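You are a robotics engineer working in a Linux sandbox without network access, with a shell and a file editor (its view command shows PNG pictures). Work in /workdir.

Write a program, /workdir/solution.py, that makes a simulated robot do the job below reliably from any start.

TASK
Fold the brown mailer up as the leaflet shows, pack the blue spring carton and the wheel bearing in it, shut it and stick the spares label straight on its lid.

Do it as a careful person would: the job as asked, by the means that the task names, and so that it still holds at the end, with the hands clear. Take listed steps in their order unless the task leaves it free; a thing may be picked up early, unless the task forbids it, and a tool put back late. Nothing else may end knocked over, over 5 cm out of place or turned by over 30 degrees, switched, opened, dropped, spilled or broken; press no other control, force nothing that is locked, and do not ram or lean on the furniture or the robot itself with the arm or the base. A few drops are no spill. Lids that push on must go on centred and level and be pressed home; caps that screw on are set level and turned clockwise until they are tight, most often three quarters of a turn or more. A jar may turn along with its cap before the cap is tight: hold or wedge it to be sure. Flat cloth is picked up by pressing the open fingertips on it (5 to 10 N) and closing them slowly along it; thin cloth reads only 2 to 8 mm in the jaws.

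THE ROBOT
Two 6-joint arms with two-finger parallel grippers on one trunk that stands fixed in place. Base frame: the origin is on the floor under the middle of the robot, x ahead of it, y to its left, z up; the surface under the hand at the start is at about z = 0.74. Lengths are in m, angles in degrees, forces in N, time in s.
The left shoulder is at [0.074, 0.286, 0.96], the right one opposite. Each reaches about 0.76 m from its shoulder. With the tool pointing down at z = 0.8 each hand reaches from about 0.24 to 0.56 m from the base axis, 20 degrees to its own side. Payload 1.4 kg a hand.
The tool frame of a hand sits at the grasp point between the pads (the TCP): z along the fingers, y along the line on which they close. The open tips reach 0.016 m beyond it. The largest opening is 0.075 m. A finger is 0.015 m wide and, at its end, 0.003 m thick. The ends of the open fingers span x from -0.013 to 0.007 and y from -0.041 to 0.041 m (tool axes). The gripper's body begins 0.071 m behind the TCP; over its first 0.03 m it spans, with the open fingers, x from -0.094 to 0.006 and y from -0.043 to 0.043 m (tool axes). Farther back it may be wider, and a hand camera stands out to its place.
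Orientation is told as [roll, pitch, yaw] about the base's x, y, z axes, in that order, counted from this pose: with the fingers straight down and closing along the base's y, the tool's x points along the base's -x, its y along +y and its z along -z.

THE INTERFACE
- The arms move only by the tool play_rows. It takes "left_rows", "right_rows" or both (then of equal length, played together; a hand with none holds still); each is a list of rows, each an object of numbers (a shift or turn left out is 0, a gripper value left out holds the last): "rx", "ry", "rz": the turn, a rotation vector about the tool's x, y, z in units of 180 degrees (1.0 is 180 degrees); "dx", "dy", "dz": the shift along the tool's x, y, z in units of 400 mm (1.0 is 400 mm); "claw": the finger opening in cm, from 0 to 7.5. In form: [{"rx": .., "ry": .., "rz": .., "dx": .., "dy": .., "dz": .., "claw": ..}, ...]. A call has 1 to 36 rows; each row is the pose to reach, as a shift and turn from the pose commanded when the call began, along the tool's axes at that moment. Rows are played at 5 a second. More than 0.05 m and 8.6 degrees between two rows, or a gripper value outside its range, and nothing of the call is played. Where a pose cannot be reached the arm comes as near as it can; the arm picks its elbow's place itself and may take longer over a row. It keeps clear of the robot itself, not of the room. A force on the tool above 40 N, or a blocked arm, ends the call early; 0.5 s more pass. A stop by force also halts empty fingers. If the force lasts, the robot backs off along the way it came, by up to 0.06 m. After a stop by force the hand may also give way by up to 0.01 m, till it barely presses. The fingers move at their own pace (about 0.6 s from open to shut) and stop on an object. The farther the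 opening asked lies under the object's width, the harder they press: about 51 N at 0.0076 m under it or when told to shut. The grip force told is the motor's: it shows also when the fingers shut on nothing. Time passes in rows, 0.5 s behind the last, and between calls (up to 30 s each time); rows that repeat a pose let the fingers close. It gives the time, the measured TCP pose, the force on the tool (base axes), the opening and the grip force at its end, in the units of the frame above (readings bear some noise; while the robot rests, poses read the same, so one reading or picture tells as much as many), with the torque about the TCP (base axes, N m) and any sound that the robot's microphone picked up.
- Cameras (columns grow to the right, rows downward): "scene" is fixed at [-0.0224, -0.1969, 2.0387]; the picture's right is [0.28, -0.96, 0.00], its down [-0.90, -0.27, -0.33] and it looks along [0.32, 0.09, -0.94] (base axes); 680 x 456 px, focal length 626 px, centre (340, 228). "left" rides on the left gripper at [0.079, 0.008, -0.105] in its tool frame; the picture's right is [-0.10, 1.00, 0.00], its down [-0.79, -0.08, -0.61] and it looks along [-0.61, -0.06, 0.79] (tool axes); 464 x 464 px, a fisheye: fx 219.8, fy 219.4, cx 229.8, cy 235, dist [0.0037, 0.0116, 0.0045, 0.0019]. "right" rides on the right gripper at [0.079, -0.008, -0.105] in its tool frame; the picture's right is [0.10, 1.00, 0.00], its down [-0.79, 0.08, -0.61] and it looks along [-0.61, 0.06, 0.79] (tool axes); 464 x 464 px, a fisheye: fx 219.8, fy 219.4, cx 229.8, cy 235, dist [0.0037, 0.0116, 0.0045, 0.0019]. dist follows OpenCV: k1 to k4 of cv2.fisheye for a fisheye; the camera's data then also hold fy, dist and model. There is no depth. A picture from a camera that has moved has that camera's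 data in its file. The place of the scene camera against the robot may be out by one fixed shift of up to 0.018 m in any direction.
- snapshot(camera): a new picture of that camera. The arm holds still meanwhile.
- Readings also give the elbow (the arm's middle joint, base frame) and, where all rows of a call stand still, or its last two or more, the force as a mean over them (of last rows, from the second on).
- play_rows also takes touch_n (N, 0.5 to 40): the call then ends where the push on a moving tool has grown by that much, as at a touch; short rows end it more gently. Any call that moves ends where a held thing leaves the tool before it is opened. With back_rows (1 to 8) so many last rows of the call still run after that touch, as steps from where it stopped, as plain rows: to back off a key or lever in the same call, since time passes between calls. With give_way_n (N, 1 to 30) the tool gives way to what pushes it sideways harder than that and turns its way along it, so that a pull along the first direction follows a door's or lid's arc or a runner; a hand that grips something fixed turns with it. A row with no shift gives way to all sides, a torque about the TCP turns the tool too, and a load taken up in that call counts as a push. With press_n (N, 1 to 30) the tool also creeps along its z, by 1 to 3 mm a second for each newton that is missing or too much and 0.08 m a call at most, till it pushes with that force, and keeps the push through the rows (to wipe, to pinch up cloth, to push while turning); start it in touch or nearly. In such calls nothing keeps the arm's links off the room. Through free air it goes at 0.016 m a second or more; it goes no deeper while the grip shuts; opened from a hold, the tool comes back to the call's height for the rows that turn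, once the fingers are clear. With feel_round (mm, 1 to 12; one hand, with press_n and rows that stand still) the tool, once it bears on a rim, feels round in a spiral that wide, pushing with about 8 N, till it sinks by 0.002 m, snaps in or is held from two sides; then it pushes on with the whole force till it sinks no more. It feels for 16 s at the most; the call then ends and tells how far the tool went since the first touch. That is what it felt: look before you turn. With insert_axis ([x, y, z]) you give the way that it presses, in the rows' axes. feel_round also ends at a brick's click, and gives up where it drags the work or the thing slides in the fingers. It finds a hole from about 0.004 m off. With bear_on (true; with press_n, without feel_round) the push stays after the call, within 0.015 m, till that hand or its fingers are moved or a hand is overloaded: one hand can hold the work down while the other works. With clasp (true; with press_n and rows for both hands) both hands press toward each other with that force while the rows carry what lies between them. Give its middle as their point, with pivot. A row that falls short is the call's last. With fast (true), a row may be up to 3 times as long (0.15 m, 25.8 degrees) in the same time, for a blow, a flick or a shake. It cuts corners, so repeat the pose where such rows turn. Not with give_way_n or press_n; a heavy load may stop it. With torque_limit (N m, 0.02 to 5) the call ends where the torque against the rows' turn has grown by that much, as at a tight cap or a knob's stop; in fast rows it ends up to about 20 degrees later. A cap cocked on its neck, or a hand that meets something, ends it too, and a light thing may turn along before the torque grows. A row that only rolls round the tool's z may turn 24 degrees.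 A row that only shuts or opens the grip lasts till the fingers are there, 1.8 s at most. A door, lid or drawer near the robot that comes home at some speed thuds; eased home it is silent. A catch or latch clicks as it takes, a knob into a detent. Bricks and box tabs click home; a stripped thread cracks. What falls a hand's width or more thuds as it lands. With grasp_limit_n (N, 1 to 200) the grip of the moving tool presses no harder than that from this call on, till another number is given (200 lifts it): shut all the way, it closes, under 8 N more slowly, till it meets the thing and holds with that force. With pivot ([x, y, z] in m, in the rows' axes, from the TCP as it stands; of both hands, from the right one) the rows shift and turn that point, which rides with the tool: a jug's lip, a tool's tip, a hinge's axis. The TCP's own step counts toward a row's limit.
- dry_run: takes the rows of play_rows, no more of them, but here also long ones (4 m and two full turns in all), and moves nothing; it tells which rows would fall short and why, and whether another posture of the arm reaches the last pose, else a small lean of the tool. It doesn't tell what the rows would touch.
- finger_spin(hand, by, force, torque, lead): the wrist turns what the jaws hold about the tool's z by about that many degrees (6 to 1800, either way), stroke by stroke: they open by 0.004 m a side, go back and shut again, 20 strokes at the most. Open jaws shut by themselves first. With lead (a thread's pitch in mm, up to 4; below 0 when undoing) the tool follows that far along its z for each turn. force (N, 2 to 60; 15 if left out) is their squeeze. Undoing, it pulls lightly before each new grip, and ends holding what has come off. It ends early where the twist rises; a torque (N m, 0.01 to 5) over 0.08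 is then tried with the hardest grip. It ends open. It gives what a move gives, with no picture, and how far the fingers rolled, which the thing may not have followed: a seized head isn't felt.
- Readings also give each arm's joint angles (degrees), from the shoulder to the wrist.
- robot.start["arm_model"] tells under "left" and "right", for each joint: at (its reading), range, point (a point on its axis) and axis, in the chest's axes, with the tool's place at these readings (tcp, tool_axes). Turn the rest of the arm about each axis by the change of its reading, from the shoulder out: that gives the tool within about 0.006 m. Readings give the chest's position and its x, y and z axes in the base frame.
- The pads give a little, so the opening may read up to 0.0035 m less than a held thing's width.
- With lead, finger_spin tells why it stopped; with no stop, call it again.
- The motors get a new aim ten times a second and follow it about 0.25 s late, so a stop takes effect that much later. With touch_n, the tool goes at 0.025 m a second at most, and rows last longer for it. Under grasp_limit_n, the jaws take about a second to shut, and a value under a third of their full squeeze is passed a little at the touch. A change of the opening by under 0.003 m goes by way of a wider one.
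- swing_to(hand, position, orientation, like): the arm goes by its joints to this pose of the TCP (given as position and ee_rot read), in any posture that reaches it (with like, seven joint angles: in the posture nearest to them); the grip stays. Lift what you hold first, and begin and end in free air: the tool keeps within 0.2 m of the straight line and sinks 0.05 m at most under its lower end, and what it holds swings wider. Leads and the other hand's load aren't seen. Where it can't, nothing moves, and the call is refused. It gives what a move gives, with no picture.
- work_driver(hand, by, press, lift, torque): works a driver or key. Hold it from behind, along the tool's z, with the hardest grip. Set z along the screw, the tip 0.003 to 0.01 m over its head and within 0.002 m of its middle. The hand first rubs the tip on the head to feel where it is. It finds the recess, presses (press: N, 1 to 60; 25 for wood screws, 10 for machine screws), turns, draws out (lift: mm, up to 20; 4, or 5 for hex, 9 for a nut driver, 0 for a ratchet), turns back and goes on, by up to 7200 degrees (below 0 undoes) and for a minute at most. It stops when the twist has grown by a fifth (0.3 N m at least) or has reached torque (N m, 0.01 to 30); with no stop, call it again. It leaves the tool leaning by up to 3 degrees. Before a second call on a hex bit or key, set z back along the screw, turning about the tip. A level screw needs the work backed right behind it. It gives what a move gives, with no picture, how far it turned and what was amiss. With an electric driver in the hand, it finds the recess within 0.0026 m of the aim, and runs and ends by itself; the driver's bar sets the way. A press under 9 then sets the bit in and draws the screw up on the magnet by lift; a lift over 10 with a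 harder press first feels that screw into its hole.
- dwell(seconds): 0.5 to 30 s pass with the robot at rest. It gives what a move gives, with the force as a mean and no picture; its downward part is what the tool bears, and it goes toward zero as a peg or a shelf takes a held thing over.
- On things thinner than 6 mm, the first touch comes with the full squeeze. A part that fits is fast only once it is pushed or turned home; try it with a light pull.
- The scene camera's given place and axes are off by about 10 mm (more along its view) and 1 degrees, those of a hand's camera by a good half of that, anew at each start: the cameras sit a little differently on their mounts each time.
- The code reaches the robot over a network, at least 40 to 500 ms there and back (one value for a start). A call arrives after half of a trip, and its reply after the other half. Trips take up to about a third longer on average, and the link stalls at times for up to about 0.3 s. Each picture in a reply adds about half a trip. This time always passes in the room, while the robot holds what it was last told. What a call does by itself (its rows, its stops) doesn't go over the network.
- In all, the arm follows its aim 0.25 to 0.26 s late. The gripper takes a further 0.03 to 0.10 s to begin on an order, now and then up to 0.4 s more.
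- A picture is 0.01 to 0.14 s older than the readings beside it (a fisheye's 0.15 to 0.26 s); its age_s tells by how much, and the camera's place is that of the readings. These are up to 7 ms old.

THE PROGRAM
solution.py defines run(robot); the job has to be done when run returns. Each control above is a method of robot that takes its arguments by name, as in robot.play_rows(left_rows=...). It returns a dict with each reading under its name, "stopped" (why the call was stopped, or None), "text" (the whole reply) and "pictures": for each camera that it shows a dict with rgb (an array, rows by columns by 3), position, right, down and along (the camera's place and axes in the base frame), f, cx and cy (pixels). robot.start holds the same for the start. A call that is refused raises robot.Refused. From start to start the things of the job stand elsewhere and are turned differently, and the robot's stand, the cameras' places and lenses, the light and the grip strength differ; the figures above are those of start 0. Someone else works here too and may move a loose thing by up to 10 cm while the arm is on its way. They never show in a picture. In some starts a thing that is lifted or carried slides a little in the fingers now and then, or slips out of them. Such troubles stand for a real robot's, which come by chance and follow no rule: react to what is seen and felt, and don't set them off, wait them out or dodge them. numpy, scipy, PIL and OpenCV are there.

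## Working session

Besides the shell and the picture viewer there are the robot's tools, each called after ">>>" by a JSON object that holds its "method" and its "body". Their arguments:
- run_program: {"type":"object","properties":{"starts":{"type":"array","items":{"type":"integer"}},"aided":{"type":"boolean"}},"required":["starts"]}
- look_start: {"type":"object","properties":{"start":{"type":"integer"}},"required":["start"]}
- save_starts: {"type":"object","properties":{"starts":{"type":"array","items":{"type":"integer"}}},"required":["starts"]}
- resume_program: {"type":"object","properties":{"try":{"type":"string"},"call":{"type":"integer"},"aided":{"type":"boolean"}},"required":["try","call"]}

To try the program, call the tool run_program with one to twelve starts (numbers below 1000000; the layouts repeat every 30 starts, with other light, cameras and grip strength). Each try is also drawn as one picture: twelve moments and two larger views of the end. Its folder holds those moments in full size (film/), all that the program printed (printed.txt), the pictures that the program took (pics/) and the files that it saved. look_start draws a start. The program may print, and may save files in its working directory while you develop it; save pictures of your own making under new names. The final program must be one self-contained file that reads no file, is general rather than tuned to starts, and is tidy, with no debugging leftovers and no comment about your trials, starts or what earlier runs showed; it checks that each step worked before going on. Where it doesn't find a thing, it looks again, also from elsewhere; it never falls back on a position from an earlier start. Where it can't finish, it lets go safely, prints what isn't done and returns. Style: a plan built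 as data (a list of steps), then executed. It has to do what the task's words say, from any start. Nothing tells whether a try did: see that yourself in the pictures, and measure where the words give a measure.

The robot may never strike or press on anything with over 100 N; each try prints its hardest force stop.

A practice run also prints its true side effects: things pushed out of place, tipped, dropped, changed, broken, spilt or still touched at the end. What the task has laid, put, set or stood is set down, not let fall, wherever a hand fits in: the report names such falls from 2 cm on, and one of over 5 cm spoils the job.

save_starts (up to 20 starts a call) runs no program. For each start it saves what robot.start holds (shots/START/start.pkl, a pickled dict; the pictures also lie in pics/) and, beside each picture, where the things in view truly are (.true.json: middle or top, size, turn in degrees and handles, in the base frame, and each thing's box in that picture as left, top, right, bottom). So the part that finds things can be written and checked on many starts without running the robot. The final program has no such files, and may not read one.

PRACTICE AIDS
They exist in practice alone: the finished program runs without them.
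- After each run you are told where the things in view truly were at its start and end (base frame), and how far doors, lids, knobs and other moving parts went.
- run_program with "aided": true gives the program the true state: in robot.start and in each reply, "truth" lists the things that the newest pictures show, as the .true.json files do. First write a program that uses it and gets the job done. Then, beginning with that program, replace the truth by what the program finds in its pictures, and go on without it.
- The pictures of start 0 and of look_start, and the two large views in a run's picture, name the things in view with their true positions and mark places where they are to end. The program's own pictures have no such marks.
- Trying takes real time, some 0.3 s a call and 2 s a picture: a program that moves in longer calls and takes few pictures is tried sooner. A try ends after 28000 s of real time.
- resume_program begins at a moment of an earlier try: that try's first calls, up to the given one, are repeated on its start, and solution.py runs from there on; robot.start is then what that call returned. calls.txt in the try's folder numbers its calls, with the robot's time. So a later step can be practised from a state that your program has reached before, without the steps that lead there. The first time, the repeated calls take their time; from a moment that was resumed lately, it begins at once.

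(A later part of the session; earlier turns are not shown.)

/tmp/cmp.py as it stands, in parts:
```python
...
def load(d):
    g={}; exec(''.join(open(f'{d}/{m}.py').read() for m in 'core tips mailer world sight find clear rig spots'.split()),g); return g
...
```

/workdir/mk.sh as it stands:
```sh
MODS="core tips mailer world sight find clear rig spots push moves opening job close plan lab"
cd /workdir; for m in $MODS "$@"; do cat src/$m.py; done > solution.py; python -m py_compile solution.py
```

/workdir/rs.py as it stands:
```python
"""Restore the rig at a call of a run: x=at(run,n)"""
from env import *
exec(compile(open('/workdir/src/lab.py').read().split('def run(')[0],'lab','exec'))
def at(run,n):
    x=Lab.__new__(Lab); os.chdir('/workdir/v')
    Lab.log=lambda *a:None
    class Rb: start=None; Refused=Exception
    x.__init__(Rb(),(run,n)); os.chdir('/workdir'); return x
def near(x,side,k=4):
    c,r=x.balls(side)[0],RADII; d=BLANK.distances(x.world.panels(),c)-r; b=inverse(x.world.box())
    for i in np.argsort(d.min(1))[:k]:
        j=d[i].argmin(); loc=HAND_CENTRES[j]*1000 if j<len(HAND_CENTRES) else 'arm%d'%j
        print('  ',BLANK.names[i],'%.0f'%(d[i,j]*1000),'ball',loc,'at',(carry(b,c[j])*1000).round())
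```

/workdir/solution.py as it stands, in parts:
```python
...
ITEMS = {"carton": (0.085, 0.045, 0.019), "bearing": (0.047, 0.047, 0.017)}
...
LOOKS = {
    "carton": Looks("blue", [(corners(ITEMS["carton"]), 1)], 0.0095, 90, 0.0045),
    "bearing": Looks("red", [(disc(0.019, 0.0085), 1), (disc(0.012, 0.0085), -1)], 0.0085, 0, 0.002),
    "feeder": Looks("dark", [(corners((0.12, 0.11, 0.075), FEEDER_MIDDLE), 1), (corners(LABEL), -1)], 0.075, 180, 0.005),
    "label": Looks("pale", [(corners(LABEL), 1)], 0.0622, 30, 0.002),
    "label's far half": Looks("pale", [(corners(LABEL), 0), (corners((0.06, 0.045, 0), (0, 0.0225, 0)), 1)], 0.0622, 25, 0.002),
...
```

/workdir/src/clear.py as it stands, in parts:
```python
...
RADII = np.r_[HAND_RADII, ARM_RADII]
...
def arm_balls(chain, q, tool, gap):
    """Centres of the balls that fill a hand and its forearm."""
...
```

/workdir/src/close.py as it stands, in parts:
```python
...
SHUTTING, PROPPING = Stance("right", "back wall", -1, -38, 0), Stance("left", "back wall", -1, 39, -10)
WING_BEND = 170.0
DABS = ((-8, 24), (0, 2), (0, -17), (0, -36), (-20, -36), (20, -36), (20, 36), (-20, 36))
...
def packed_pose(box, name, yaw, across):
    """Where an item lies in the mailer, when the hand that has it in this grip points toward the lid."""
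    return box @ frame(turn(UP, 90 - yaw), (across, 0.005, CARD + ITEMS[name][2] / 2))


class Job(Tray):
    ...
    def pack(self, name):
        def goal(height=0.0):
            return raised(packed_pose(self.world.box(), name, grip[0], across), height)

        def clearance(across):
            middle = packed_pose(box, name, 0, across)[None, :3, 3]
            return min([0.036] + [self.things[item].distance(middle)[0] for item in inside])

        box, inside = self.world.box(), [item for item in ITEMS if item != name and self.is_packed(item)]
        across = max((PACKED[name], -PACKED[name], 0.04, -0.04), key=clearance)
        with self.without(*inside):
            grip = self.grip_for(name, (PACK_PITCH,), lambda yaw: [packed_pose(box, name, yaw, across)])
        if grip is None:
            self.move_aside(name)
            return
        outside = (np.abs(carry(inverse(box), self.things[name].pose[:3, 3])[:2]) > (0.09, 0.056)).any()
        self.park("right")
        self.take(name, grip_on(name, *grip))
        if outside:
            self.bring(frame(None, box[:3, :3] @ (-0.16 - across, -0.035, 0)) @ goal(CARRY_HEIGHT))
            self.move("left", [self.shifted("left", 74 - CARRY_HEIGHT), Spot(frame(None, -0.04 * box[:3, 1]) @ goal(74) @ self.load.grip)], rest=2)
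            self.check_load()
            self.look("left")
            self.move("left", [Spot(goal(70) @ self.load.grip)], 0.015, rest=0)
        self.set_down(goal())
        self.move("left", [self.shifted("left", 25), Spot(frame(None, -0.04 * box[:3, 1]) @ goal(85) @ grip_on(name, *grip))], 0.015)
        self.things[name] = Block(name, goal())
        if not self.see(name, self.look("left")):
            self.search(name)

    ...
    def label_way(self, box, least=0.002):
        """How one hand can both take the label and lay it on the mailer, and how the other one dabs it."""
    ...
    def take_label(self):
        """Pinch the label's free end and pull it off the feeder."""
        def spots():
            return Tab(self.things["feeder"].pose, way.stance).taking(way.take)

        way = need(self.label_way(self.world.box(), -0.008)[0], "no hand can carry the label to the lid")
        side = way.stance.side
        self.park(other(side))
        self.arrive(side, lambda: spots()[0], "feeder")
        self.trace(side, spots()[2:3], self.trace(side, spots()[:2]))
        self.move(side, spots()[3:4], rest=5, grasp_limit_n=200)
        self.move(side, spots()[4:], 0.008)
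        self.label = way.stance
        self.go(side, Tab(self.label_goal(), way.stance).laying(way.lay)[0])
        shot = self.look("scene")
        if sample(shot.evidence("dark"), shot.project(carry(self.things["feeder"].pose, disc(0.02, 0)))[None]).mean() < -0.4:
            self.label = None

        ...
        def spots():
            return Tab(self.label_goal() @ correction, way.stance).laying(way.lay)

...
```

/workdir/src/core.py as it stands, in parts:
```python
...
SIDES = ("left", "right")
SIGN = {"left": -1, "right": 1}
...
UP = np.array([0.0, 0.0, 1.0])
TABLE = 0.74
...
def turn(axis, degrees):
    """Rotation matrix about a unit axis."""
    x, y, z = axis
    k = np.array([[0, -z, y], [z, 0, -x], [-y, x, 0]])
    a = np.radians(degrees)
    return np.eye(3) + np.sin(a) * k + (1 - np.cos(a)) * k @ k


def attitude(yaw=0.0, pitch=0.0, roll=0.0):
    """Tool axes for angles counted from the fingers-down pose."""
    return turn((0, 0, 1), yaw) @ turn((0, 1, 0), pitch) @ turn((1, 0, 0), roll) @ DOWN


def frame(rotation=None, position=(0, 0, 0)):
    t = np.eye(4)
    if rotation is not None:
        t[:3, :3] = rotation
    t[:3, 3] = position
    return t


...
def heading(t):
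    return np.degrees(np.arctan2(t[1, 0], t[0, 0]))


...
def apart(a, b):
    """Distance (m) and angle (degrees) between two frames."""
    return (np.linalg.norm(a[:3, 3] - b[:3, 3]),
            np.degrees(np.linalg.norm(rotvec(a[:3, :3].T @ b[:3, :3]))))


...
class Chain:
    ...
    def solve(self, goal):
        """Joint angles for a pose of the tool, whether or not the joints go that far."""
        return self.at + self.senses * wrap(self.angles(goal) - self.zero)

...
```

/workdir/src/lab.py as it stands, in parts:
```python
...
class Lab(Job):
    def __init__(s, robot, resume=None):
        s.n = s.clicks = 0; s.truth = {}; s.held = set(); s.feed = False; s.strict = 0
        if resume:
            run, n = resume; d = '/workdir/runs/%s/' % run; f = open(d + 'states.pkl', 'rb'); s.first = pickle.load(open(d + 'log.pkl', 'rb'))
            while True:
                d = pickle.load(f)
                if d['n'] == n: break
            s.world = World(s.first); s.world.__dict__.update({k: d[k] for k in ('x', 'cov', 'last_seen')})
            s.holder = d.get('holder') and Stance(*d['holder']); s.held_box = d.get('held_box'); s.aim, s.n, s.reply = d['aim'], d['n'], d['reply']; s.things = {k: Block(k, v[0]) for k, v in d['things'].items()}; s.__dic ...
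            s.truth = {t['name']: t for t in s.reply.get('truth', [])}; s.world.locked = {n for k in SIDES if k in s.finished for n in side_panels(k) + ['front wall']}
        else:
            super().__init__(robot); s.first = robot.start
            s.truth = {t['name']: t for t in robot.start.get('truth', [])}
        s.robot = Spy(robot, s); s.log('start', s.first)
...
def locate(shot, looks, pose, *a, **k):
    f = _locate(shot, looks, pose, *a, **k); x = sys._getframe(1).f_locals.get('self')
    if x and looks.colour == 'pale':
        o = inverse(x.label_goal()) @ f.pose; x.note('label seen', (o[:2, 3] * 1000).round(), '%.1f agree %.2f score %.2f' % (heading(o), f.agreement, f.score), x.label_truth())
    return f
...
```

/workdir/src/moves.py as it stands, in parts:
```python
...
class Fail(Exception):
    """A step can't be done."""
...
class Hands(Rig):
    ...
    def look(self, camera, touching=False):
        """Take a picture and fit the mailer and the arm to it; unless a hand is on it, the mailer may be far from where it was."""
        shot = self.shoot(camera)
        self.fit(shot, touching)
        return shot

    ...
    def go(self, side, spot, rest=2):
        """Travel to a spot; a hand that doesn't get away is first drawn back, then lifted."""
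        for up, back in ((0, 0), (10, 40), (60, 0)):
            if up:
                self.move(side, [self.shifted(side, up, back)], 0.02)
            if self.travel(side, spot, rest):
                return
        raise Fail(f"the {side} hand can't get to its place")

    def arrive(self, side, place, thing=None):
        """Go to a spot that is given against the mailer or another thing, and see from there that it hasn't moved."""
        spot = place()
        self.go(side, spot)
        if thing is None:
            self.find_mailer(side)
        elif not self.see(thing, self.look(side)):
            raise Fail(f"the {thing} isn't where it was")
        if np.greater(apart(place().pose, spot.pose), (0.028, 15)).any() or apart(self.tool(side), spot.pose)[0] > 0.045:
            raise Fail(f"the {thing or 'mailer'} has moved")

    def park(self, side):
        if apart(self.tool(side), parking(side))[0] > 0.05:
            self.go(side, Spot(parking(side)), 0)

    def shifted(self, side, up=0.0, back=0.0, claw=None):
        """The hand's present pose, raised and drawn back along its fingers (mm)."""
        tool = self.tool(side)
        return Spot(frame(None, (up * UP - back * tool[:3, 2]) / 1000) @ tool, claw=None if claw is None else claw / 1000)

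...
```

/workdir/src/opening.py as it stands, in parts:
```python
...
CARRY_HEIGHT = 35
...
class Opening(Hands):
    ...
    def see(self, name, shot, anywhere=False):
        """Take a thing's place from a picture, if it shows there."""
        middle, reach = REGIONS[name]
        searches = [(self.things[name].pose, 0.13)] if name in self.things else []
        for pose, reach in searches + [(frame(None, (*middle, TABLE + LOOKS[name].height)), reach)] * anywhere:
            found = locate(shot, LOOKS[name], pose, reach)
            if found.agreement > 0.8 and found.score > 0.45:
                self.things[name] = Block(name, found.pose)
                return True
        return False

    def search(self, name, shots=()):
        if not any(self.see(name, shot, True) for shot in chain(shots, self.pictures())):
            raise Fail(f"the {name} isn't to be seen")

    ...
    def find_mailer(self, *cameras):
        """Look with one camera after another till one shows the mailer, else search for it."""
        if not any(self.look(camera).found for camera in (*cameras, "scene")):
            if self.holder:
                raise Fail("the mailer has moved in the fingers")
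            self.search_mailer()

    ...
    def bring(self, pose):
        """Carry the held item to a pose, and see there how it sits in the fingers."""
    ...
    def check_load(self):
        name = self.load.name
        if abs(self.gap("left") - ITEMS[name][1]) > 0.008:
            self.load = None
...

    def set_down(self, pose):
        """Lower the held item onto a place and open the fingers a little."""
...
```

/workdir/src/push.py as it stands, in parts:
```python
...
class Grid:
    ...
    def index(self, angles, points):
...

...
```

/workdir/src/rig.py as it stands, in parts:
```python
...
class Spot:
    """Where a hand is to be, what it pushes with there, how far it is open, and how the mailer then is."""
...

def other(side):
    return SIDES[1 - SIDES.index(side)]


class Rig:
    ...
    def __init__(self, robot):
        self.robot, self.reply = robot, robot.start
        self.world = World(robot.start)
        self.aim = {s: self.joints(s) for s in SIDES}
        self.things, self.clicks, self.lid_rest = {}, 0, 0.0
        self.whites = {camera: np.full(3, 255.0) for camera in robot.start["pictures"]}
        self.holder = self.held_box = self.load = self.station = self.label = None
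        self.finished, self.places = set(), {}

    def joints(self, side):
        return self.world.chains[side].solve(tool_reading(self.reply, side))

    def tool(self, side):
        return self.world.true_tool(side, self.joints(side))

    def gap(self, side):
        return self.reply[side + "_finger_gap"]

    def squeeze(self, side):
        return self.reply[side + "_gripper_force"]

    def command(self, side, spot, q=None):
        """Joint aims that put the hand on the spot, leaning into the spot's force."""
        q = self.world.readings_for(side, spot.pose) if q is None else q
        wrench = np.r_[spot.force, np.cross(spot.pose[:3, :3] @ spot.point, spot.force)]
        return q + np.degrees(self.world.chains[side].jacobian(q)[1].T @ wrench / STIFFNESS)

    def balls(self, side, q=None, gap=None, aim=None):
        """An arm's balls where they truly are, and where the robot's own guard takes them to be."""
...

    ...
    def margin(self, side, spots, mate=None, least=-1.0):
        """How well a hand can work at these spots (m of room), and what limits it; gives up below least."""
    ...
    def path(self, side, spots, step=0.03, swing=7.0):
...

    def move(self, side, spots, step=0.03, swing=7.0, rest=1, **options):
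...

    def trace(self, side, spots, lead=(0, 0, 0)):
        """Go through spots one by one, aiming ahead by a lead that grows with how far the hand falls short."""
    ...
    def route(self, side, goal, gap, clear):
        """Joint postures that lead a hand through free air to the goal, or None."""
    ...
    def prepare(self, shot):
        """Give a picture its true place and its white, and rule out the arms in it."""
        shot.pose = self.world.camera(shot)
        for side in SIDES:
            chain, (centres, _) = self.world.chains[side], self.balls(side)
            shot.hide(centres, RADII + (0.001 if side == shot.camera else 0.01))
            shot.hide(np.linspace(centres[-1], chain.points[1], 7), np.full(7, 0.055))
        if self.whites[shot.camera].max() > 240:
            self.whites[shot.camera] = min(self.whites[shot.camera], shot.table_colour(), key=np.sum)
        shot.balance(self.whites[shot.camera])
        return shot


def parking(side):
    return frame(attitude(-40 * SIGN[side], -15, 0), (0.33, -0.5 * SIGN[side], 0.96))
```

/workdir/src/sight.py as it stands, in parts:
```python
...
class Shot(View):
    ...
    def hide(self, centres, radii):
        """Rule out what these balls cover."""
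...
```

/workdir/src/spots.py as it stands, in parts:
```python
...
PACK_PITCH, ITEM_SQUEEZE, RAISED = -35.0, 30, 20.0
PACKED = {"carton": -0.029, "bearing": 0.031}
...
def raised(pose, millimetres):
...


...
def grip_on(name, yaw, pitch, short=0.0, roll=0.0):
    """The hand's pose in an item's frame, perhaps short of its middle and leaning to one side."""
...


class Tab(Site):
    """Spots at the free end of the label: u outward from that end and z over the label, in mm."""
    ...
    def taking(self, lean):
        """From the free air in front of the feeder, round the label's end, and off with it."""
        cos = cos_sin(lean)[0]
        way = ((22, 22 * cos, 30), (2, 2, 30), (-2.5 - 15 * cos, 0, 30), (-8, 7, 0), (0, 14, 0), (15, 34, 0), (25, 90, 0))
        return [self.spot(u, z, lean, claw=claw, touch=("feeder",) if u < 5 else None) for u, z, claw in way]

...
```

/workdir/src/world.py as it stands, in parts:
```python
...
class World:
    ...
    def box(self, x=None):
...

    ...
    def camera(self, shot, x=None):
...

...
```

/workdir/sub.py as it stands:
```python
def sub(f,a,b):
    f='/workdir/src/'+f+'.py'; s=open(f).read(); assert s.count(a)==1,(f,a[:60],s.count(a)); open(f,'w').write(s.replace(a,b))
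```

View /workdir/v/a.png

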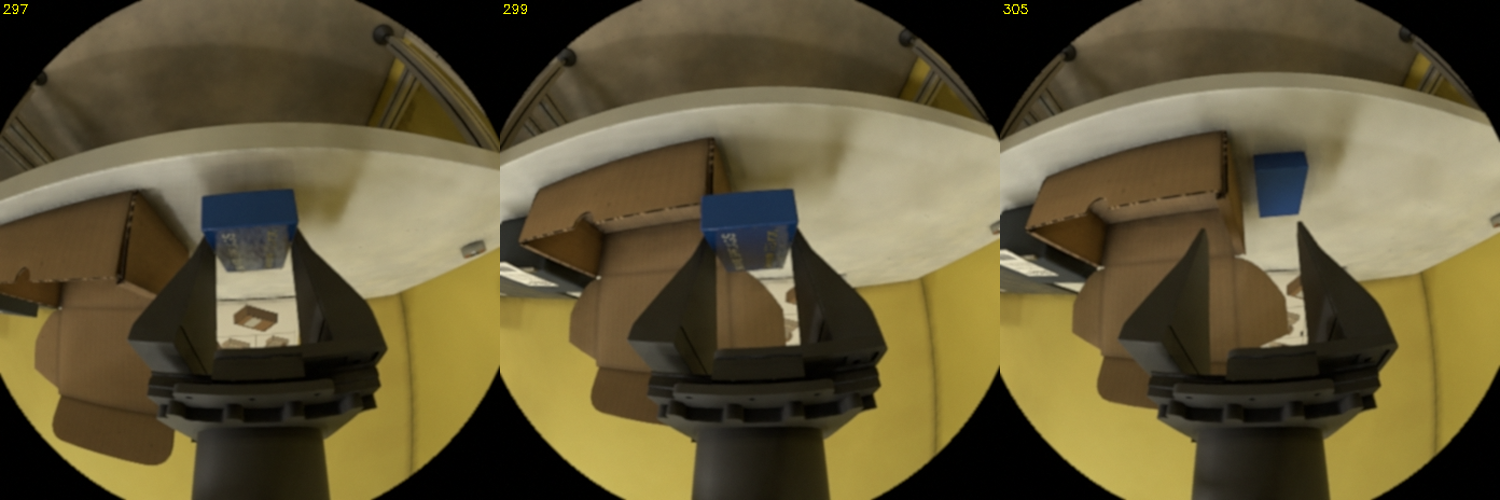

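```bash
cd /workdir && grep -n "parking(" src/{core,tips,mailer,world,sight,find,clear,rig,spots,push,moves,opening,job,close,plan,lab}.py | cut -c1-140; python - <<'E'
from sub import sub
sub('rig','''def other(side):
    return SIDES[1 - SIDES.index(side)]
''','''PARKING_SWINGS = {"left": (40,), "right": (40, 60, 75, 90, 110)}
WORK_AREA = np.array(list(product(np.linspace(0.28, 0.58, 7), np.linspace(-0.2, 0.3, 11), (TABLE, TABLE + 0.06))))


def other(side):
    return SIDES[1 - SIDES.index(side)]


def parking(side, swing=40):
    """A hand's pose high up beside the work, the arm being swung out by this angle."""
    sign = -SIGN[side]
    return frame(turn(UP, sign * swing), (0.074, sign * 0.286, 0.96)) @ frame(attitude(0, -15), (0.333, 0, 0))
''')
sub('rig','''

def parking(side):
    return frame(attitude(-40 * SIGN[side], -15, 0), (0.33, -0.5 * SIGN[side], 0.96))
''','')
sub('rig','''        self.finished, self.places = set(), {}

''','''        self.finished, self.places = set(), {}
        self.parks = {side: self.parking_place(side, robot.start["pictures"]["scene"]) for side in SIDES}

    def parking_place(self, side, picture):
        """Where a hand can wait without its arm hiding the work from the scene camera."""
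        def shade(pose):
            centres, radii = self.whole_arm(side, arm_balls(chain, chain.solve(pose), pose, 0.075), 0.01)
            misses = np.linalg.norm(np.cross(rays[:, None], centres - eye), axis=-1) / np.linalg.norm(rays, axis=1)[:, None]
            return max((misses < radii).any(1).mean(), 0.05)

        chain, eye = self.world.chains[side], np.array(picture["position"])
        rays = WORK_AREA - eye
        return min((parking(side, swing) for swing in PARKING_SWINGS[side]), key=shade)

    def whole_arm(self, side, centres, spare):
        """An arm's balls together with those of its upper arm, and their radii."""
        upper = np.linspace(centres[-1], self.world.chains[side].points[1], 7)
        return np.vstack([centres, upper]), np.r_[RADII + spare, np.full(7, 0.055)]

''')
sub('rig','''            chain, (centres, _) = self.world.chains[side], self.balls(side)
            shot.hide(centres, RADII + (0.001 if side == shot.camera else 0.01))
            shot.hide(np.linspace(centres[-1], chain.points[1], 7), np.full(7, 0.055))
''','''            shot.hide(*self.whole_arm(side, self.balls(side)[0], 0.001 if side == shot.camera else 0.01))
''')
sub('moves','''    def park(self, side):
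        if apart(self.tool(side), parking(side))[0] > 0.05:
            self.go(side, Spot(parking(side)), 0)
''','''    def is_parked(self, side):
        return apart(self.tool(side), self.parks[side])[0] < 0.05

    def park(self, side):
        if not self.is_parked(side):
            self.go(side, Spot(self.parks[side]), 0)
''')
sub('moves','''        if apart(self.tool(side), parking(side))[0] > 0.05:
            if self.gap''','''        if not self.is_parked(side):
            if self.gap''')
sub('moves','''            if up:
                self.move(side, [self.shifted(side, up, back)], 0.02)
''','''            if up and self.tool(side)[2, 3] < TABLE + 0.19:
                self.move(side, [self.shifted(side, up, back)], 0.02)
''')
sub('moves','''            raise Fail(f"the {thing} isn't where it was")
''','''            self.search(thing)
            self.go(side, spot)
''')
sub('opening','''        searches = [(self.things[name].pose, 0.13)] if name in self.things else []
        for pose, reach in searches + [(frame(None, (*middle, TABLE + LOOKS[name].height)), reach)] * anywhere:
            found = locate(shot, LOOKS[name], pose, reach)
            if found.agreement > 0.8 and found.score > 0.45:
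''','''        searches = [(self.things[name].pose, 0.13, 0.72 if name in ITEMS else 0.8)] if name in self.things else []
        for pose, reach, least in searches + [(frame(None, (*middle, TABLE + LOOKS[name].height)), reach, 0.8)] * anywhere:
            found = locate(shot, LOOKS[name], pose, reach)
            if found.agreement > least and found.score > 0.45:
''')
sub('opening','''        if not any(self.look(camera).found for camera in (*cameras, "scene")):
''','''        if not any(self.look(camera).found for camera in (*cameras, "scene", *(self.holder or ())[:1])):
''')
sub('close','''            self.bring(frame(None, box[:3, :3] @ (-0.16 - across, -0.035, 0)) @ goal(CARRY_HEIGHT))
            self.move("left", [self.shifted("left", 74 - CARRY_HEIGHT), Spot(frame(None, -0.04 * box[:3, 1]) @ goal(74) @ self.load.grip)], rest=2)
            self.check_load()
            self.look("left")
            self.move("left", [Spot(goal(70) @ self.load.grip)], 0.015, rest=0)
        self.set_down(goal())
        self.move("left", [self.shifted("left", 25), Spot(frame(None, -0.04 * box[:3, 1]) @ goal(85) @ grip_on(name, *grip))], 0.015)
''','''            self.bring(goal(CARRY_HEIGHT, -160 - 1000 * across, -35))
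            self.move("left", [Spot(goal(OVER_WALL, aside, -42) @ self.load.grip) for aside in (-160 - 1000 * across, 0)], rest=2)
            self.check_load()
            self.find_mailer("left")
            if np.greater(apart(box, self.world.box()), (0.028, 15)).any():
                raise Fail("the mailer has moved")
            self.move("left", [Spot(goal(*way) @ self.load.grip) for way in ((OVER_WALL - 8, 0, -15), (72,))], 0.015, rest=0)
        self.set_down(goal())
        self.move("left", [self.shifted("left", 25), Spot(goal(85, 0, -40) @ grip_on(name, *grip))], 0.015)
''')
sub('close','''        def goal(height=0.0):
            return raised(packed_pose(self.world.box(), name, grip[0], across), height)
''','''        def goal(height=0.0, aside=0.0, ahead=0.0):
            return packed_pose(self.world.box() @ frame(None, np.array([aside, ahead, height]) / 1000), name, grip[0], across)
''')
sub('close','WING_BEND = 170.0','WING_BEND, OVER_WALL = 170.0, 92.0')
sub('close','''        self.arrive(side, lambda: spots()[0], "feeder")
        self.trace(side, spots()[2:3], self.trace(side, spots()[:2]))
        self.move(side, spots()[3:4], rest=5, grasp_limit_n=200)
        self.move(side, spots()[4:], 0.008)
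''','''        self.arrive(side, lambda: spots()[0], "feeder")
        self.move(side, spots()[1:2], 0.015, rest=2)
        shot = self.look(side)
        if shot.pose[2, 3] > self.things["feeder"].pose[2, 3] + 0.05:
            self.see("feeder", shot)
        self.trace(side, spots()[3:4], self.trace(side, spots()[1:3]))
        self.move(side, spots()[4:5], rest=5, grasp_limit_n=200)
        self.move(side, spots()[5:], 0.008)
''')
sub('spots','''way = ((22, 22 * cos, 30), (2''','''way = ((25, 90, 30), (22, 22 * cos, 30), (2''')
sub('lab','''s.__dict__.update({'finished': set(),''','''s.parks = {k: s.parking_place(k, s.first['pictures']['scene']) for k in SIDES}; s.__dict__.update({'finished': set(),''')
E
cat > v/t62.py <<'E'
import sys; sys.path.insert(0,'/workdir')
from rs import *
import glob
for run,n in (('064_start48',297),('064_start34',None),('064_start37',None),('064_start26',None)):
    if n is None: n=[int(l.split()[0]) for l in open('runs/%s/notes.txt'%run) if 'regrip' in l][-2]
    x=at(run,n); box=x.world.box()
    for name in ITEMS:
      across=PACKED[name]; g=grip_on(name,0,PACK_PITCH)
      def goal(height=0.0, aside=0.0, ahead=0.0): return packed_pose(box @ frame(None, np.array([aside, ahead, height]) / 1000), name, 0, across)
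      print(run,name,[ '%.0f %s'%(m[0]*1000,m[1]) for m in (x.margin('left',[Spot(goal(*w)@g,claw=.047)]) for w in ((92,-160-1000*across,-42),(92,-80,-42),(92,0,-42),(84,0,-15),(72,),(40,)))])
x=at('064_start9',418)
way,room=x.label_way(x.world.box(),-0.008); print(way,room)
sp=Tab(x.things['feeder'].pose,way.stance).taking(way.take)
for s in sp: print(x.margin('left',[s]), s.pose[:3,3].round(3))
for c in (0.03,0.014,0.005): print(c,x.route('left',x.command('left',sp[0]),0.074,c) is not None, x.route('left',x.command('left',sp[0]),0.03,c) is not None)
print(x.things['feeder'].pose[:3,3],heading(x.things['feeder'].pose))
E
python v/t62.py
```

```text
src/rig.py:190:        home = chain.solve(parking(side))
src/rig.py:225:def parking(side):
src/moves.py:143:        if apart(self.tool(side), parking(side))[0] > 0.05:
src/moves.py:144:            self.go(side, Spot(parking(side)), 0)
src/moves.py:294:        if apart(self.tool(side), parking(side))[0] > 0.05:
064_start48 carton ['46 trunk', '42 tuck flap', '42 tuck flap', '14 tuck flap', '2 tuck flap', '18 tuck flap']
064_start48 bearing ['46 trunk', '42 tuck flap', '42 tuck flap', '14 tuck flap', '2 tuck flap', '18 tuck flap']
064_start34 carton ['46 joint 3', '47 left wall top', '47 tuck flap', '20 tuck flap', '7 tuck flap', '23 tuck flap']
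064_start34 bearing ['46 joint 3', '47 tuck flap', '47 tuck flap', '20 tuck flap', '7 tuck flap', '23 tuck flap']
064_start37 carton ['56 joint 3', '47 left wall top', '53 front wall', '29 tuck flap', '16 tuck flap', '30 tuck flap']
064_start37 bearing ['56 joint 3', '49 left wall top', '53 front wall', '29 tuck flap', '16 tuck flap', '30 tuck flap']
064_start26 carton ['56 joint 3', '47 left wall top', '50 tuck flap', '22 tuck flap', '10 tuck flap', '24 tuck flap']
064_start26 bearing ['56 joint 3', '49 left wall top', '50 tuck flap', '22 tuck flap', '10 tuck flap', '24 tuck flap']
LabelWay(stance=Stance(side='left', name='label', flip=1, pitch=58, along=20, lag=0.0), take=54, lay=52, yaw=195) (np.float64(-0.0024001999129334307), 'joint 6')
(np.float64(-0.0024001999129334307), 'joint 6') [ 0.21  -0.385  0.908]
(np.float64(-0.0023588102997559486), 'trunk') [ 0.213 -0.385  0.831]
(np.float64(-0.0010371538193930689), 'joint 6') [ 0.232 -0.388  0.82 ]
(np.float64(-0.00025956391710693085), 'joint 6') [ 0.246 -0.39   0.818]
(np.float64(-0.00045014493334048214), 'joint 6') [ 0.242 -0.39   0.825]
(np.float64(-0.0009163899875271682), 'joint 6') [ 0.234 -0.389  0.832]
(np.float64(-0.0018055727123609416), 'joint 6') [ 0.22  -0.386  0.852]
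(np.float64(-0.0024001999129334307), 'joint 6') [ 0.21  -0.385  0.908]
0.03 True True
0.014 True True
0.005 True True
[ 0.2775 -0.4314  0.815 ] -98.804926310726
```

```bash
cd /workdir && python - <<'E'
from sub import sub
sub('close','((OVER_WALL - 8, 0, -15), (72,))','((OVER_WALL - 8, 0, -20), (68, 0, -6))')
E
sh mk.sh && python -c "import solution"
```

```text
(no output)
```

>>> {"method": "run_program", "body": {"starts": [32,44,9,48,262,219,224,244,2,21,28,29], "aided": true}}

```text
start 32: the program ran to its end; ended at 1365 s after 615 calls; force stops 0; side effects: none; picture: runs/069_start32/film.png
truly, at the start (base frame, m): brown mailer middle [0.482, -0.135, 0.741], turned -109.0 degrees; blue spring carton middle [0.406, 0.163, 0.749], turned -151.0 degrees; brown mailer inside top [0.486, -0.136, 0.743], turned -109.0 degrees; wheel bearing middle [0.571, 0.121, 0.748], turned -164.0 degrees; spares label middle [0.584, -0.396, 0.815], turned -110.0 degrees; brown mailer right front ear middle [0.365, -0.216, 0.741], turned to -0.0 degrees (shut 90.0, open 0.0); brown mailer right outer wall middle [0.442, -0.251, 0.741], turned to -0.0 degrees (shut 90.0, open 0.0); brown mailer front wall middle [0.401, -0.107, 0.741], turned to 0.0 degrees (shut 90.0, open 0.0); brown mailer right wall top middle [0.432, -0.282, 0.741], turned to 0.0 degrees (shut 90.0, open 0.0); brown mailer right inner wall middle [0.421, -0.313, 0.741], turned to 0.0 degrees (shut 90.0, open 0.0); brown mailer left front ear middle [0.44, 0.001, 0.741], turned to -0.0 degrees (shut 90.0, open 0.0); brown mailer right back ear middle [0.525, -0.271, 0.741], turned to 0.0 degrees (shut 90.0, open 0.0); brown mailer back wall middle [0.564, -0.163, 0.741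], turned to -0.0 degrees (shut 90.0, open 0.0); brown mailer left inner wall middle [0.543, 0.043, 0.741], turned to 0.0 degrees (shut 90.0, open 0.0); brown mailer left wall top middle [0.533, 0.013, 0.741], turned to 0.0 degrees (shut 90.0, open 0.0); brown mailer left outer wall middle [0.522, -0.018, 0.741], turned to -0.0 degrees (shut 90.0, open 0.0)
truly, at the end (base frame, m): brown mailer middle [0.398, 0.026, 0.741], turned -73.0 degrees; spares label middle [0.403, 0.008, 0.8], turned -72.0 degrees; brown mailer left wall top middle [0.372, 0.113, 0.801], turned to 81.5 degrees (shut 90.0, open 0.0); brown mailer left outer wall middle [0.371, 0.116, 0.771], turned to 89.6 degrees (shut 90.0, open 0.0); brown mailer left inner wall middle [0.373, 0.109, 0.773], turned to 97.8 degrees (shut 90.0, open 0.0); brown mailer left lid wing middle [0.376, 0.102, 0.777], turned to 98.7 degrees (shut 90.0, open 0.0); label feeder middle [0.619, -0.409, 0.777], turned -111.0 degrees
truly, parts that move: brown mailer right front ear turns from 90 (shut) to 0 (open) degrees: -0 at the start, -13.3 to 166.2 on the way, 89.5 at the end; brown mailer right outer wall turns from 90 (shut) to 0 (open) degrees: -0 at the start, -0.2 to 90.6 on the way, 89.6 at the end; brown mailer front wall turns from 90 (shut) to 0 (open) degrees: 0 at the start, 0 to 142.7 on the way, 85.2 at the end; brown mailer right wall top turns from 90 (shut) to 0 (open) degrees: 0 at the start, 0 to 98.2 on the way, 81.7 at the end; brown mailer right inner wall turns from 90 (shut) to 0 (open) degrees: 0 at the start, 0 to 111 on the way, 97.6 at the end; brown mailer left front ear turns from 90 (shut) to 0 (open) degrees: -0 at the start, -13.3 to 168.7 on the way, 89.5 at the end; brown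 mailer right back ear turns from 90 (shut) to 0 (open) degrees: 0 at the start, -1.3 to 172 on the way, 89.5 at the end; brown mailer back wall turns from 90 (shut) to 0 (open) degrees: -0 at the start, -0.2 to 137.9 on the way, 91 at the end

start 44: the program ran to its end; ended at 1061 s after 485 calls; force stops 0; side effects: none; picture: runs/069_start44/film.png
truly, at the start (base frame, m): brown mailer middle [0.488, 0.017, 0.741], turned 119.0 degrees; blue spring carton middle [0.307, 0.464, 0.749], turned -5.0 degrees; brown mailer inside top [0.484, 0.015, 0.743], turned 119.0 degrees; wheel bearing middle [0.454, 0.263, 0.748], turned -157.0 degrees; spares label middle [0.346, -0.347, 0.815], turned -118.0 degrees; brown mailer lid middle [0.339, -0.066, 0.741], turned to -0.0 degrees (shut 90.0, open 0.0); brown mailer tuck flap middle [0.268, -0.105, 0.741], turned to -0.0 degrees (shut 90.0, open 0.0); brown mailer right inner wall middle [0.397, 0.181, 0.741], turned to 0.0 degrees (shut 90.0, open 0.0); brown mailer back wall middle [0.412, -0.025, 0.741], turned to -0.0 degrees (shut 90.0, open 0.0); brown mailer left lid wing middle [0.388, -0.157, 0.741], turned to 0.0 degrees (shut 90.0, open 0.0); brown mailer right lid wing middle [0.288, 0.025, 0.741], turned to 0.0 degrees (shut 90.0, open 0.0); brown mailer right wall top middle [0.413, 0.153, 0.741], turned to 0.0 degrees (shut 90.0, open 0.0); brown mailer right outer wall middle [0.429, 0.124, 0.741], turned to -0.0 degrees (shut 90.0, open 0.0); brown mailer right back ear middle [0.358, 0.076, 0.741], turned to 0.0 degrees (shut 90.0, open 0.0); brown mailer left back ear middle [0.469, -0.125, 0.741], turned to 0.0 degrees (shut 90.0, open 0.0); brown mailer right front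 ear middle [0.507, 0.158, 0.741], turned to -0.0 degrees (shut 90.0, open 0.0)
truly, at the end (base frame, m): brown mailer middle [0.436, 0.024, 0.741], turned -88.0 degrees; brown mailer inside top [0.44, 0.024, 0.743], turned -88.0 degrees; spares label middle [0.434, 0.01, 0.8], turned -89.0 degrees; label feeder middle [0.379, -0.365, 0.777], turned -118.0 degrees; brown mailer left wall top middle [0.433, 0.114, 0.801], turned to 81.7 degrees (shut 90.0, open 0.0); brown mailer left front ear middle [0.399, 0.113, 0.771], turned to 89.5 degrees (shut 90.0, open 0.0); brown mailer left outer wall middle [0.433, 0.117, 0.771], turned to 89.6 degrees (shut 90.0, open 0.0); brown mailer left inner wall middle [0.433, 0.11, 0.772], turned to 97.5 degrees (shut 90.0, open 0.0); brown mailer left lid wing middle [0.434, 0.102, 0.777], turned to 98.6 degrees (shut 90.0, open 0.0)
truly, parts that move: brown mailer lid turns from 90 (shut) to 0 (open) degrees: -0 at the start, -1.1 to 91.1 on the way, 91.1 at the end; brown mailer tuck flap turns from 90 (shut) to 0 (open) degrees: -0 at the start, -0.7 to 116.1 on the way, 88.4 at the end; brown mailer right inner wall turns from 90 (shut) to 0 (open) degrees: 0 at the start, 0 to 108.7 on the way, 96.3 at the end; brown mailer back wall turns from 90 (shut) to 0 (open) degrees: -0 at the start, -0.1 to 138.6 on the way, 91.3 at the end; brown mailer left lid wing turns from 90 (shut) to 0 (open) degrees: 0 at the start, 0 to 164.6 on the way, 98.6 at the end; brown mailer right lid wing turns from 90 (shut) to 0 (open) degrees: 0 at the start, 0 to 165.9 on the way, 99.3 at the end; brown mailer right wall top turns from 90 (shut) to 0 (open) degrees: 0 at the start, 0 to 98.8 on the way, 82.9 at the end; brown mailer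 right outer wall turns from 90 (shut) to 0 (open) degrees: -0 at the start, -0 to 90.4 on the way, 89.6 at the end

start 9: the program ran to its end; ended at 1114 s after 463 calls; force stops 0; side effects: none; picture: runs/069_start9/film.png
truly, at the start (base frame, m): brown mailer middle [0.329, -0.11, 0.741], turned -37.0 degrees; blue spring carton middle [0.454, 0.275, 0.749], turned -46.0 degrees; brown mailer inside top [0.332, -0.107, 0.743], turned -37.0 degrees; wheel bearing middle [0.304, 0.254, 0.748], turned -67.0 degrees; spares label middle [0.293, -0.425, 0.815], turned -98.0 degrees; brown mailer right front ear middle [0.37, -0.247, 0.741], turned to -0.0 degrees (shut 90.0, open 0.0); brown mailer front wall middle [0.277, -0.178, 0.741], turned to 0.0 degrees (shut 90.0, open 0.0); brown mailer right outer wall middle [0.427, -0.184, 0.741], turned to -0.0 degrees (shut 90.0, open 0.0); brown mailer right wall top middle [0.453, -0.204, 0.741], turned to 0.0 degrees (shut 90.0, open 0.0); brown mailer left back ear middle [0.289, 0.027, 0.741], turned to 0.0 degrees (shut 90.0, open 0.0); brown mailer right inner wall middle [0.479, -0.223, 0.741], turned to 0.0 degrees (shut 90.0, open 0.0); brown mailer left lid wing middle [0.35, 0.089, 0.741], turned to 0.0 degrees (shut 90.0, open 0.0); brown mailer left wall top middle [0.205, -0.016, 0.741], turned to -0.0 degrees (shut 90.0, open 0.0); brown mailer left inner wall middle [0.179, 0.004, 0.741], turned to 0.0 degrees (shut 90.0, open 0.0); brown mailer left outer wall middle [0.231, -0.036, 0.741], turned to -0.0 degrees (shut 90.0, open 0.0); label feeder middle [0.331, -0.43, 0.777], turned -98.0 degrees
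truly, at the end (base frame, m): brown mailer middle [0.439, 0.037, 0.741], turned -79.0 degrees; spares label middle [0.293, -0.425, 0.815], turned -98.0 degrees; label feeder middle [0.331, -0.43, 0.777], turned -98.0 degrees; brown mailer left wall top middle [0.422, 0.126, 0.801], turned to 81.1 degrees (shut 90.0, open 0.0); brown mailer left outer wall middle [0.421, 0.129, 0.771], turned to 89.6 degrees (shut 90.0, open 0.0); brown mailer left inner wall middle [0.422, 0.122, 0.773], turned to 98.1 degrees (shut 90.0, open 0.0); brown mailer left lid wing middle [0.424, 0.113, 0.777], turned to 102.4 degrees (shut 90.0, open 0.0)
truly, parts that move: brown mailer right front ear turns from 90 (shut) to 0 (open) degrees: -0 at the start, -22.1 to 163.8 on the way, 89.5 at the end; brown mailer front wall turns from 90 (shut) to 0 (open) degrees: 0 at the start, 0 to 145.9 on the way, 85.5 at the end; brown mailer right outer wall turns from 90 (shut) to 0 (open) degrees: -0 at the start, -0 to 90.4 on the way, 89.6 at the end; brown mailer right wall top turns from 90 (shut) to 0 (open) degrees: 0 at the start, -0.1 to 98.5 on the way, 80.9 at the end; brown mailer left back ear turns from 90 (shut) to 0 (open) degrees: 0 at the start, -5.7 to 164.4 on the way, 89.5 at the end; brown mailer right inner wall turns from 90 (shut) to 0 (open) degrees: 0 at the start, 0 to 110.7 on the way, 98.3 at the end; brown mailer left lid wing turns from 90 (shut) to 0 (open) degrees: 0 at the start, 0 to 172 on the way, 102.4 at the end; brown mailer left wall top turns from 90 (shut) to 0 (open) degrees: -0 at the start, -0 to 98.9 on the way, 81.1 at the end

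start 48: the program ran to its end; ended at 1166 s after 467 calls; force stops 0; side effects: none; picture: runs/069_start48/film.png
truly, at the start (base frame, m): brown mailer middle [0.495, 0.038, 0.741], turned 42.0 degrees; blue spring carton middle [0.55, 0.482, 0.749], turned 146.0 degrees; brown mailer inside top [0.493, 0.041, 0.743], turned 42.0 degrees; wheel bearing middle [0.516, 0.337, 0.748], turned 46.0 degrees; spares label middle [0.425, -0.215, 0.815], turned -93.0 degrees; brown mailer left inner wall middle [0.355, -0.088, 0.741], turned to 0.0 degrees (shut 90.0, open 0.0); brown mailer left wall top middle [0.379, -0.066, 0.741], turned to 0.0 degrees (shut 90.0, open 0.0); brown mailer tuck flap middle [0.328, 0.225, 0.741], turned to -0.0 degrees (shut 90.0, open 0.0); brown mailer left back ear middle [0.353, 0.024, 0.741], turned to 0.0 degrees (shut 90.0, open 0.0); brown mailer left lid wing middle [0.304, 0.097, 0.741], turned to 0.0 degrees (shut 90.0, open 0.0); brown mailer lid middle [0.382, 0.165, 0.741], turned to -0.0 degrees (shut 90.0, open 0.0); brown mailer left outer wall middle [0.404, -0.044, 0.741], turned to -0.0 degrees (shut 90.0, open 0.0); brown mailer back wall middle [0.438, 0.102, 0.741], turned to -0.0 degrees (shut 90.0, open 0.0); brown mailer left front ear middle [0.466, -0.102, 0.741], turned to -0.0 degrees (shut 90.0, open 0.0); brown mailer right lid wing middle [0.459, 0.234, 0.741], turned to 0.0 degrees (shut 90.0, open 0.0); label feeder middle [0.463, -0.217, 0.777], turned -93.0 degrees
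truly, at the end (base frame, m): brown mailer middle [0.429, 0.016, 0.741], turned -72.0 degrees; spares label middle [0.436, -0.001, 0.8], turned -73.0 degrees; label feeder middle [0.463, -0.217, 0.777], turned -93.0 degrees; brown mailer left wall top middle [0.402, 0.102, 0.801], turned to 81.7 degrees (shut 90.0, open 0.0); brown mailer left outer wall middle [0.401, 0.105, 0.771], turned to 89.6 degrees (shut 90.0, open 0.0); brown mailer left inner wall middle [0.403, 0.098, 0.772], turned to 97.6 degrees (shut 90.0, open 0.0); brown mailer left lid wing middle [0.406, 0.091, 0.777], turned to 98.9 degrees (shut 90.0, open 0.0)
truly, parts that move: brown mailer left inner wall turns from 90 (shut) to 0 (open) degrees: 0 at the start, 0 to 109.8 on the way, 97.6 at the end; brown mailer left wall top turns from 90 (shut) to 0 (open) degrees: 0 at the start, 0 to 98.6 on the way, 81.7 at the end; brown mailer tuck flap turns from 90 (shut) to 0 (open) degrees: -0 at the start, -0 to 116.1 on the way, 88.4 at the end; brown mailer left back ear turns from 90 (shut) to 0 (open) degrees: 0 at the start, -5.2 to 171.7 on the way, 89.5 at the end; brown mailer left lid wing turns from 90 (shut) to 0 (open) degrees: 0 at the start, 0 to 165 on the way, 98.9 at the end; brown mailer lid turns from 90 (shut) to 0 (open) degrees: -0 at the start, -1.5 to 91.1 on the way, 91.1 at the end; brown mailer left outer wall turns from 90 (shut) to 0 (open) degrees: -0 at the start, -2 to 90.6 on the way, 89.6 at the end; brown mailer back wall turns from 90 (shut) to 0 (open) degrees: -0 at the start, -0.1 to 138.2 on the way, 91.3 at the end

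start 262: the program ran to its end; ended at 1224 s after 575 calls; force stops 1, the hardest at 40 N; side effects: none; picture: runs/069_start262/film.png
truly, at the start (base frame, m): brown mailer middle [0.389, 0.18, 0.741], turned 154.0 degrees; blue spring carton middle [0.366, 0.368, 0.749], turned -16.0 degrees; brown mailer inside top [0.387, 0.176, 0.743], turned 154.0 degrees; wheel bearing middle [0.471, 0.382, 0.748], turned 90.0 degrees; spares label middle [0.5, -0.156, 0.815], turned -80.0 degrees; brown mailer tuck flap middle [0.279, -0.045, 0.741], turned to -0.0 degrees (shut 90.0, open 0.0); brown mailer lid middle [0.314, 0.027, 0.741], turned to -0.0 degrees (shut 90.0, open 0.0); brown mailer right lid wing middle [0.221, 0.072, 0.741], turned to 0.0 degrees (shut 90.0, open 0.0); brown mailer back wall middle [0.351, 0.103, 0.741], turned to -0.0 degrees (shut 90.0, open 0.0); brown mailer left lid wing middle [0.407, -0.019, 0.741], turned to 0.0 degrees (shut 90.0, open 0.0); brown mailer right back ear middle [0.249, 0.155, 0.741], turned to 0.0 degrees (shut 90.0, open 0.0); brown mailer right front ear middle [0.323, 0.307, 0.741], turned to -0.0 degrees (shut 90.0, open 0.0); brown mailer left back ear middle [0.455, 0.053, 0.741], turned to 0.0 degrees (shut 90.0, open 0.0); brown mailer right wall top middle [0.249, 0.249, 0.741], turned to 0.0 degrees (shut 90.0, open 0.0); brown mailer right inner wall middle [0.22, 0.263, 0.741], turned to 0.0 degrees (shut 90.0, open 0.0); brown mailer right outer wall middle [0.279, 0.234, 0.741], turned to -0.0 degrees (shut 90.0, open 0.0)
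truly, at the end (base frame, m): brown mailer middle [0.441, 0.031, 0.741], turned -83.0 degrees; spares label middle [0.548, 0.007, 0.74], turned -15.0 degrees; brown mailer left wall top middle [0.43, 0.121, 0.801], turned to 81.0 degrees (shut 90.0, open 0.0); brown mailer left outer wall middle [0.429, 0.124, 0.771], turned to 89.6 degrees (shut 90.0, open 0.0); brown mailer left inner wall middle [0.43, 0.117, 0.773], turned to 98.2 degrees (shut 90.0, open 0.0)
truly, parts that move: brown mailer tuck flap turns from 90 (shut) to 0 (open) degrees: -0 at the start, -0 to 116.1 on the way, 88.4 at the end; brown mailer lid turns from 90 (shut) to 0 (open) degrees: -0 at the start, -2.9 to 91.1 on the way, 91.1 at the end; brown mailer right lid wing turns from 90 (shut) to 0 (open) degrees: 0 at the start, 0 to 170.4 on the way, 99.4 at the end; brown mailer back wall turns from 90 (shut) to 0 (open) degrees: -0 at the start, -0.1 to 138 on the way, 91.3 at the end; brown mailer left lid wing turns from 90 (shut) to 0 (open) degrees: 0 at the start, 0 to 149.3 on the way, 89 at the end; brown mailer right back ear turns from 90 (shut) to 0 (open) degrees: 0 at the start, -1.2 to 172 on the way, 89.5 at the end; brown mailer right front ear turns from 90 (shut) to 0 (open) degrees: -0 at the start, -18.8 to 164.6 on the way, 89.5 at the end; brown mailer left back ear turns from 90 (shut) to 0 (open) degrees: 0 at the start, -4.9 to 163.1 on the way, 89.5 at the end

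start 219: the program ran to its end; ended at 1226 s after 567 calls; force stops 0; side effects: none; picture: runs/069_start219/film.png
truly, at the start (base frame, m): brown mailer middle [0.329, -0.11, 0.741], turned -37.0 degrees; blue spring carton middle [0.454, 0.275, 0.749], turned -46.0 degrees; brown mailer inside top [0.332, -0.107, 0.743], turned -37.0 degrees; wheel bearing middle [0.304, 0.254, 0.748], turned -67.0 degrees; spares label middle [0.293, -0.425, 0.815], turned -98.0 degrees; brown mailer front wall middle [0.277, -0.178, 0.741], turned to 0.0 degrees (shut 90.0, open 0.0); brown mailer left lid wing middle [0.35, 0.089, 0.741], turned to 0.0 degrees (shut 90.0, open 0.0); brown mailer right front ear middle [0.37, -0.247, 0.741], turned to -0.0 degrees (shut 90.0, open 0.0); brown mailer left front ear middle [0.186, -0.108, 0.741], turned to -0.0 degrees (shut 90.0, open 0.0); brown mailer left back ear middle [0.289, 0.027, 0.741], turned to 0.0 degrees (shut 90.0, open 0.0); brown mailer right outer wall middle [0.427, -0.184, 0.741], turned to -0.0 degrees (shut 90.0, open 0.0); brown mailer left outer wall middle [0.231, -0.036, 0.741], turned to -0.0 degrees (shut 90.0, open 0.0); brown mailer right wall top middle [0.453, -0.204, 0.741], turned to 0.0 degrees (shut 90.0, open 0.0); brown mailer back wall middle [0.381, -0.041, 0.741], turned to -0.0 degrees (shut 90.0, open 0.0); brown mailer lid middle [0.432, 0.026, 0.741], turned to -0.0 degrees (shut 90.0, open 0.0); brown mailer left wall top middle [0.205, -0.016, 0.741], turned to -0.0 degrees (shut 90.0, open 0.0)
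truly, at the end (base frame, m): brown mailer middle [0.434, 0.03, 0.741], turned -85.0 degrees; spares label middle [0.423, 0.026, 0.8], turned -92.0 degrees; brown mailer left wall top middle [0.426, 0.12, 0.801], turned to 82.5 degrees (shut 90.0, open 0.0); brown mailer left front ear middle [0.393, 0.117, 0.771], turned to 89.8 degrees (shut 90.0, open 0.0); brown mailer left outer wall middle [0.426, 0.123, 0.771], turned to 89.6 degrees (shut 90.0, open 0.0); label feeder middle [0.332, -0.43, 0.777], turned -98.0 degrees; brown mailer left inner wall middle [0.427, 0.116, 0.772], turned to 96.8 degrees (shut 90.0, open 0.0)
truly, parts that move: brown mailer front wall turns from 90 (shut) to 0 (open) degrees: 0 at the start, -0.1 to 144.7 on the way, 85.9 at the end; brown mailer left lid wing turns from 90 (shut) to 0 (open) degrees: 0 at the start, 0 to 167.7 on the way, 100.5 at the end; brown mailer right front ear turns from 90 (shut) to 0 (open) degrees: -0 at the start, -18.9 to 167.5 on the way, 89.5 at the end; brown mailer left front ear turns from 90 (shut) to 0 (open) degrees: -0 at the start, -18.9 to 172 on the way, 89.8 at the end; brown mailer left back ear turns from 90 (shut) to 0 (open) degrees: 0 at the start, -4 to 165.9 on the way, 89.5 at the end; brown mailer right outer wall turns from 90 (shut) to 0 (open) degrees: -0 at the start, -0 to 90.6 on the way, 89.6 at the end; brown mailer left outer wall turns from 90 (shut) to 0 (open) degrees: -0 at the start, -0.4 to 90.5 on the way, 89.6 at the end; brown mailer right wall top turns from 90 (shut) to 0 (open) degrees: 0 at the start, -0.1 to 98.3 on the way, 81.2 at the end

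start 224: the program ran to its end; ended at 321 s after 167 calls; force stops 1, the hardest at 40 N; side effects: none; picture: runs/069_start224/film.png
truly, at the start (base frame, m): brown mailer middle [0.488, 0.017, 0.741], turned 119.0 degrees; blue spring carton middle [0.307, 0.464, 0.749], turned -5.0 degrees; brown mailer inside top [0.484, 0.015, 0.743], turned 119.0 degrees; wheel bearing middle [0.454, 0.263, 0.748], turned -157.0 degrees; spares label middle [0.346, -0.347, 0.815], turned -118.0 degrees; brown mailer lid middle [0.339, -0.066, 0.741], turned to -0.0 degrees (shut 90.0, open 0.0); brown mailer tuck flap middle [0.268, -0.105, 0.741], turned to -0.0 degrees (shut 90.0, open 0.0); brown mailer left lid wing middle [0.388, -0.157, 0.741], turned to 0.0 degrees (shut 90.0, open 0.0); brown mailer back wall middle [0.412, -0.025, 0.741], turned to -0.0 degrees (shut 90.0, open 0.0); brown mailer right lid wing middle [0.288, 0.025, 0.741], turned to 0.0 degrees (shut 90.0, open 0.0); brown mailer left back ear middle [0.469, -0.125, 0.741], turned to 0.0 degrees (shut 90.0, open 0.0); brown mailer right back ear middle [0.358, 0.076, 0.741], turned to 0.0 degrees (shut 90.0, open 0.0); brown mailer left outer wall middle [0.547, -0.091, 0.741], turned to -0.0 degrees (shut 90.0, open 0.0); brown mailer right outer wall middle [0.429, 0.124, 0.741], turned to -0.0 degrees (shut 90.0, open 0.0); brown mailer left wall top middle [0.563, -0.12, 0.741], turned to 0.0 degrees (shut 90.0, open 0.0); brown mailer right wall top middle [0.413, 0.153, 0.741], turned to 0.0 degrees (shut 90.0, open 0.0)
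truly, at the end (base frame, m): brown mailer middle [0.418, 0.068, 0.742], turned -31.0 degrees; blue spring carton middle [0.389, 0.53, 0.749], turned 36.0 degrees; brown mailer inside top [0.42, 0.071, 0.743], turned -31.0 degrees; wheel bearing middle [0.302, 0.614, 0.748], turned -102.0 degrees; spares label middle [0.346, -0.347, 0.815], turned -118.0 degrees; brown mailer left front ear middle [0.276, 0.055, 0.747], turned to 0.2 degrees (shut 90.0, open 0.0); brown mailer front wall middle [0.374, -0.005, 0.747], turned to 10.6 degrees (shut 90.0, open 0.0); brown mailer left outer wall middle [0.313, 0.131, 0.742], turned to 0.0 degrees (shut 90.0, open 0.0); brown mailer left wall top middle [0.285, 0.148, 0.742], turned to -0.1 degrees (shut 90.0, open 0.0); brown mailer left inner wall middle [0.257, 0.165, 0.742], turned to 0.0 degrees (shut 90.0, open 0.0); brown mailer left back ear middle [0.364, 0.2, 0.742], turned to 0.4 degrees (shut 90.0, open 0.0); brown mailer back wall middle [0.463, 0.141, 0.742], turned to 0.0 degrees (shut 90.0, open 0.0); brown mailer right front ear middle [0.473, -0.064, 0.747], turned to 0.2 degrees (shut 90.0, open 0.0); brown mailer right outer wall middle [0.523, 0.004, 0.742], turned to 0.0 degrees (shut 90.0, open 0.0); brown mailer right wall top middle [0.552, -0.013, 0.742], turned to -0.0 degrees (shut 90.0, open 0.0); brown mailer right back ear middle [0.56, 0.081, 0.742], turned to 0.3 degrees (shut 90.0, open 0.0)
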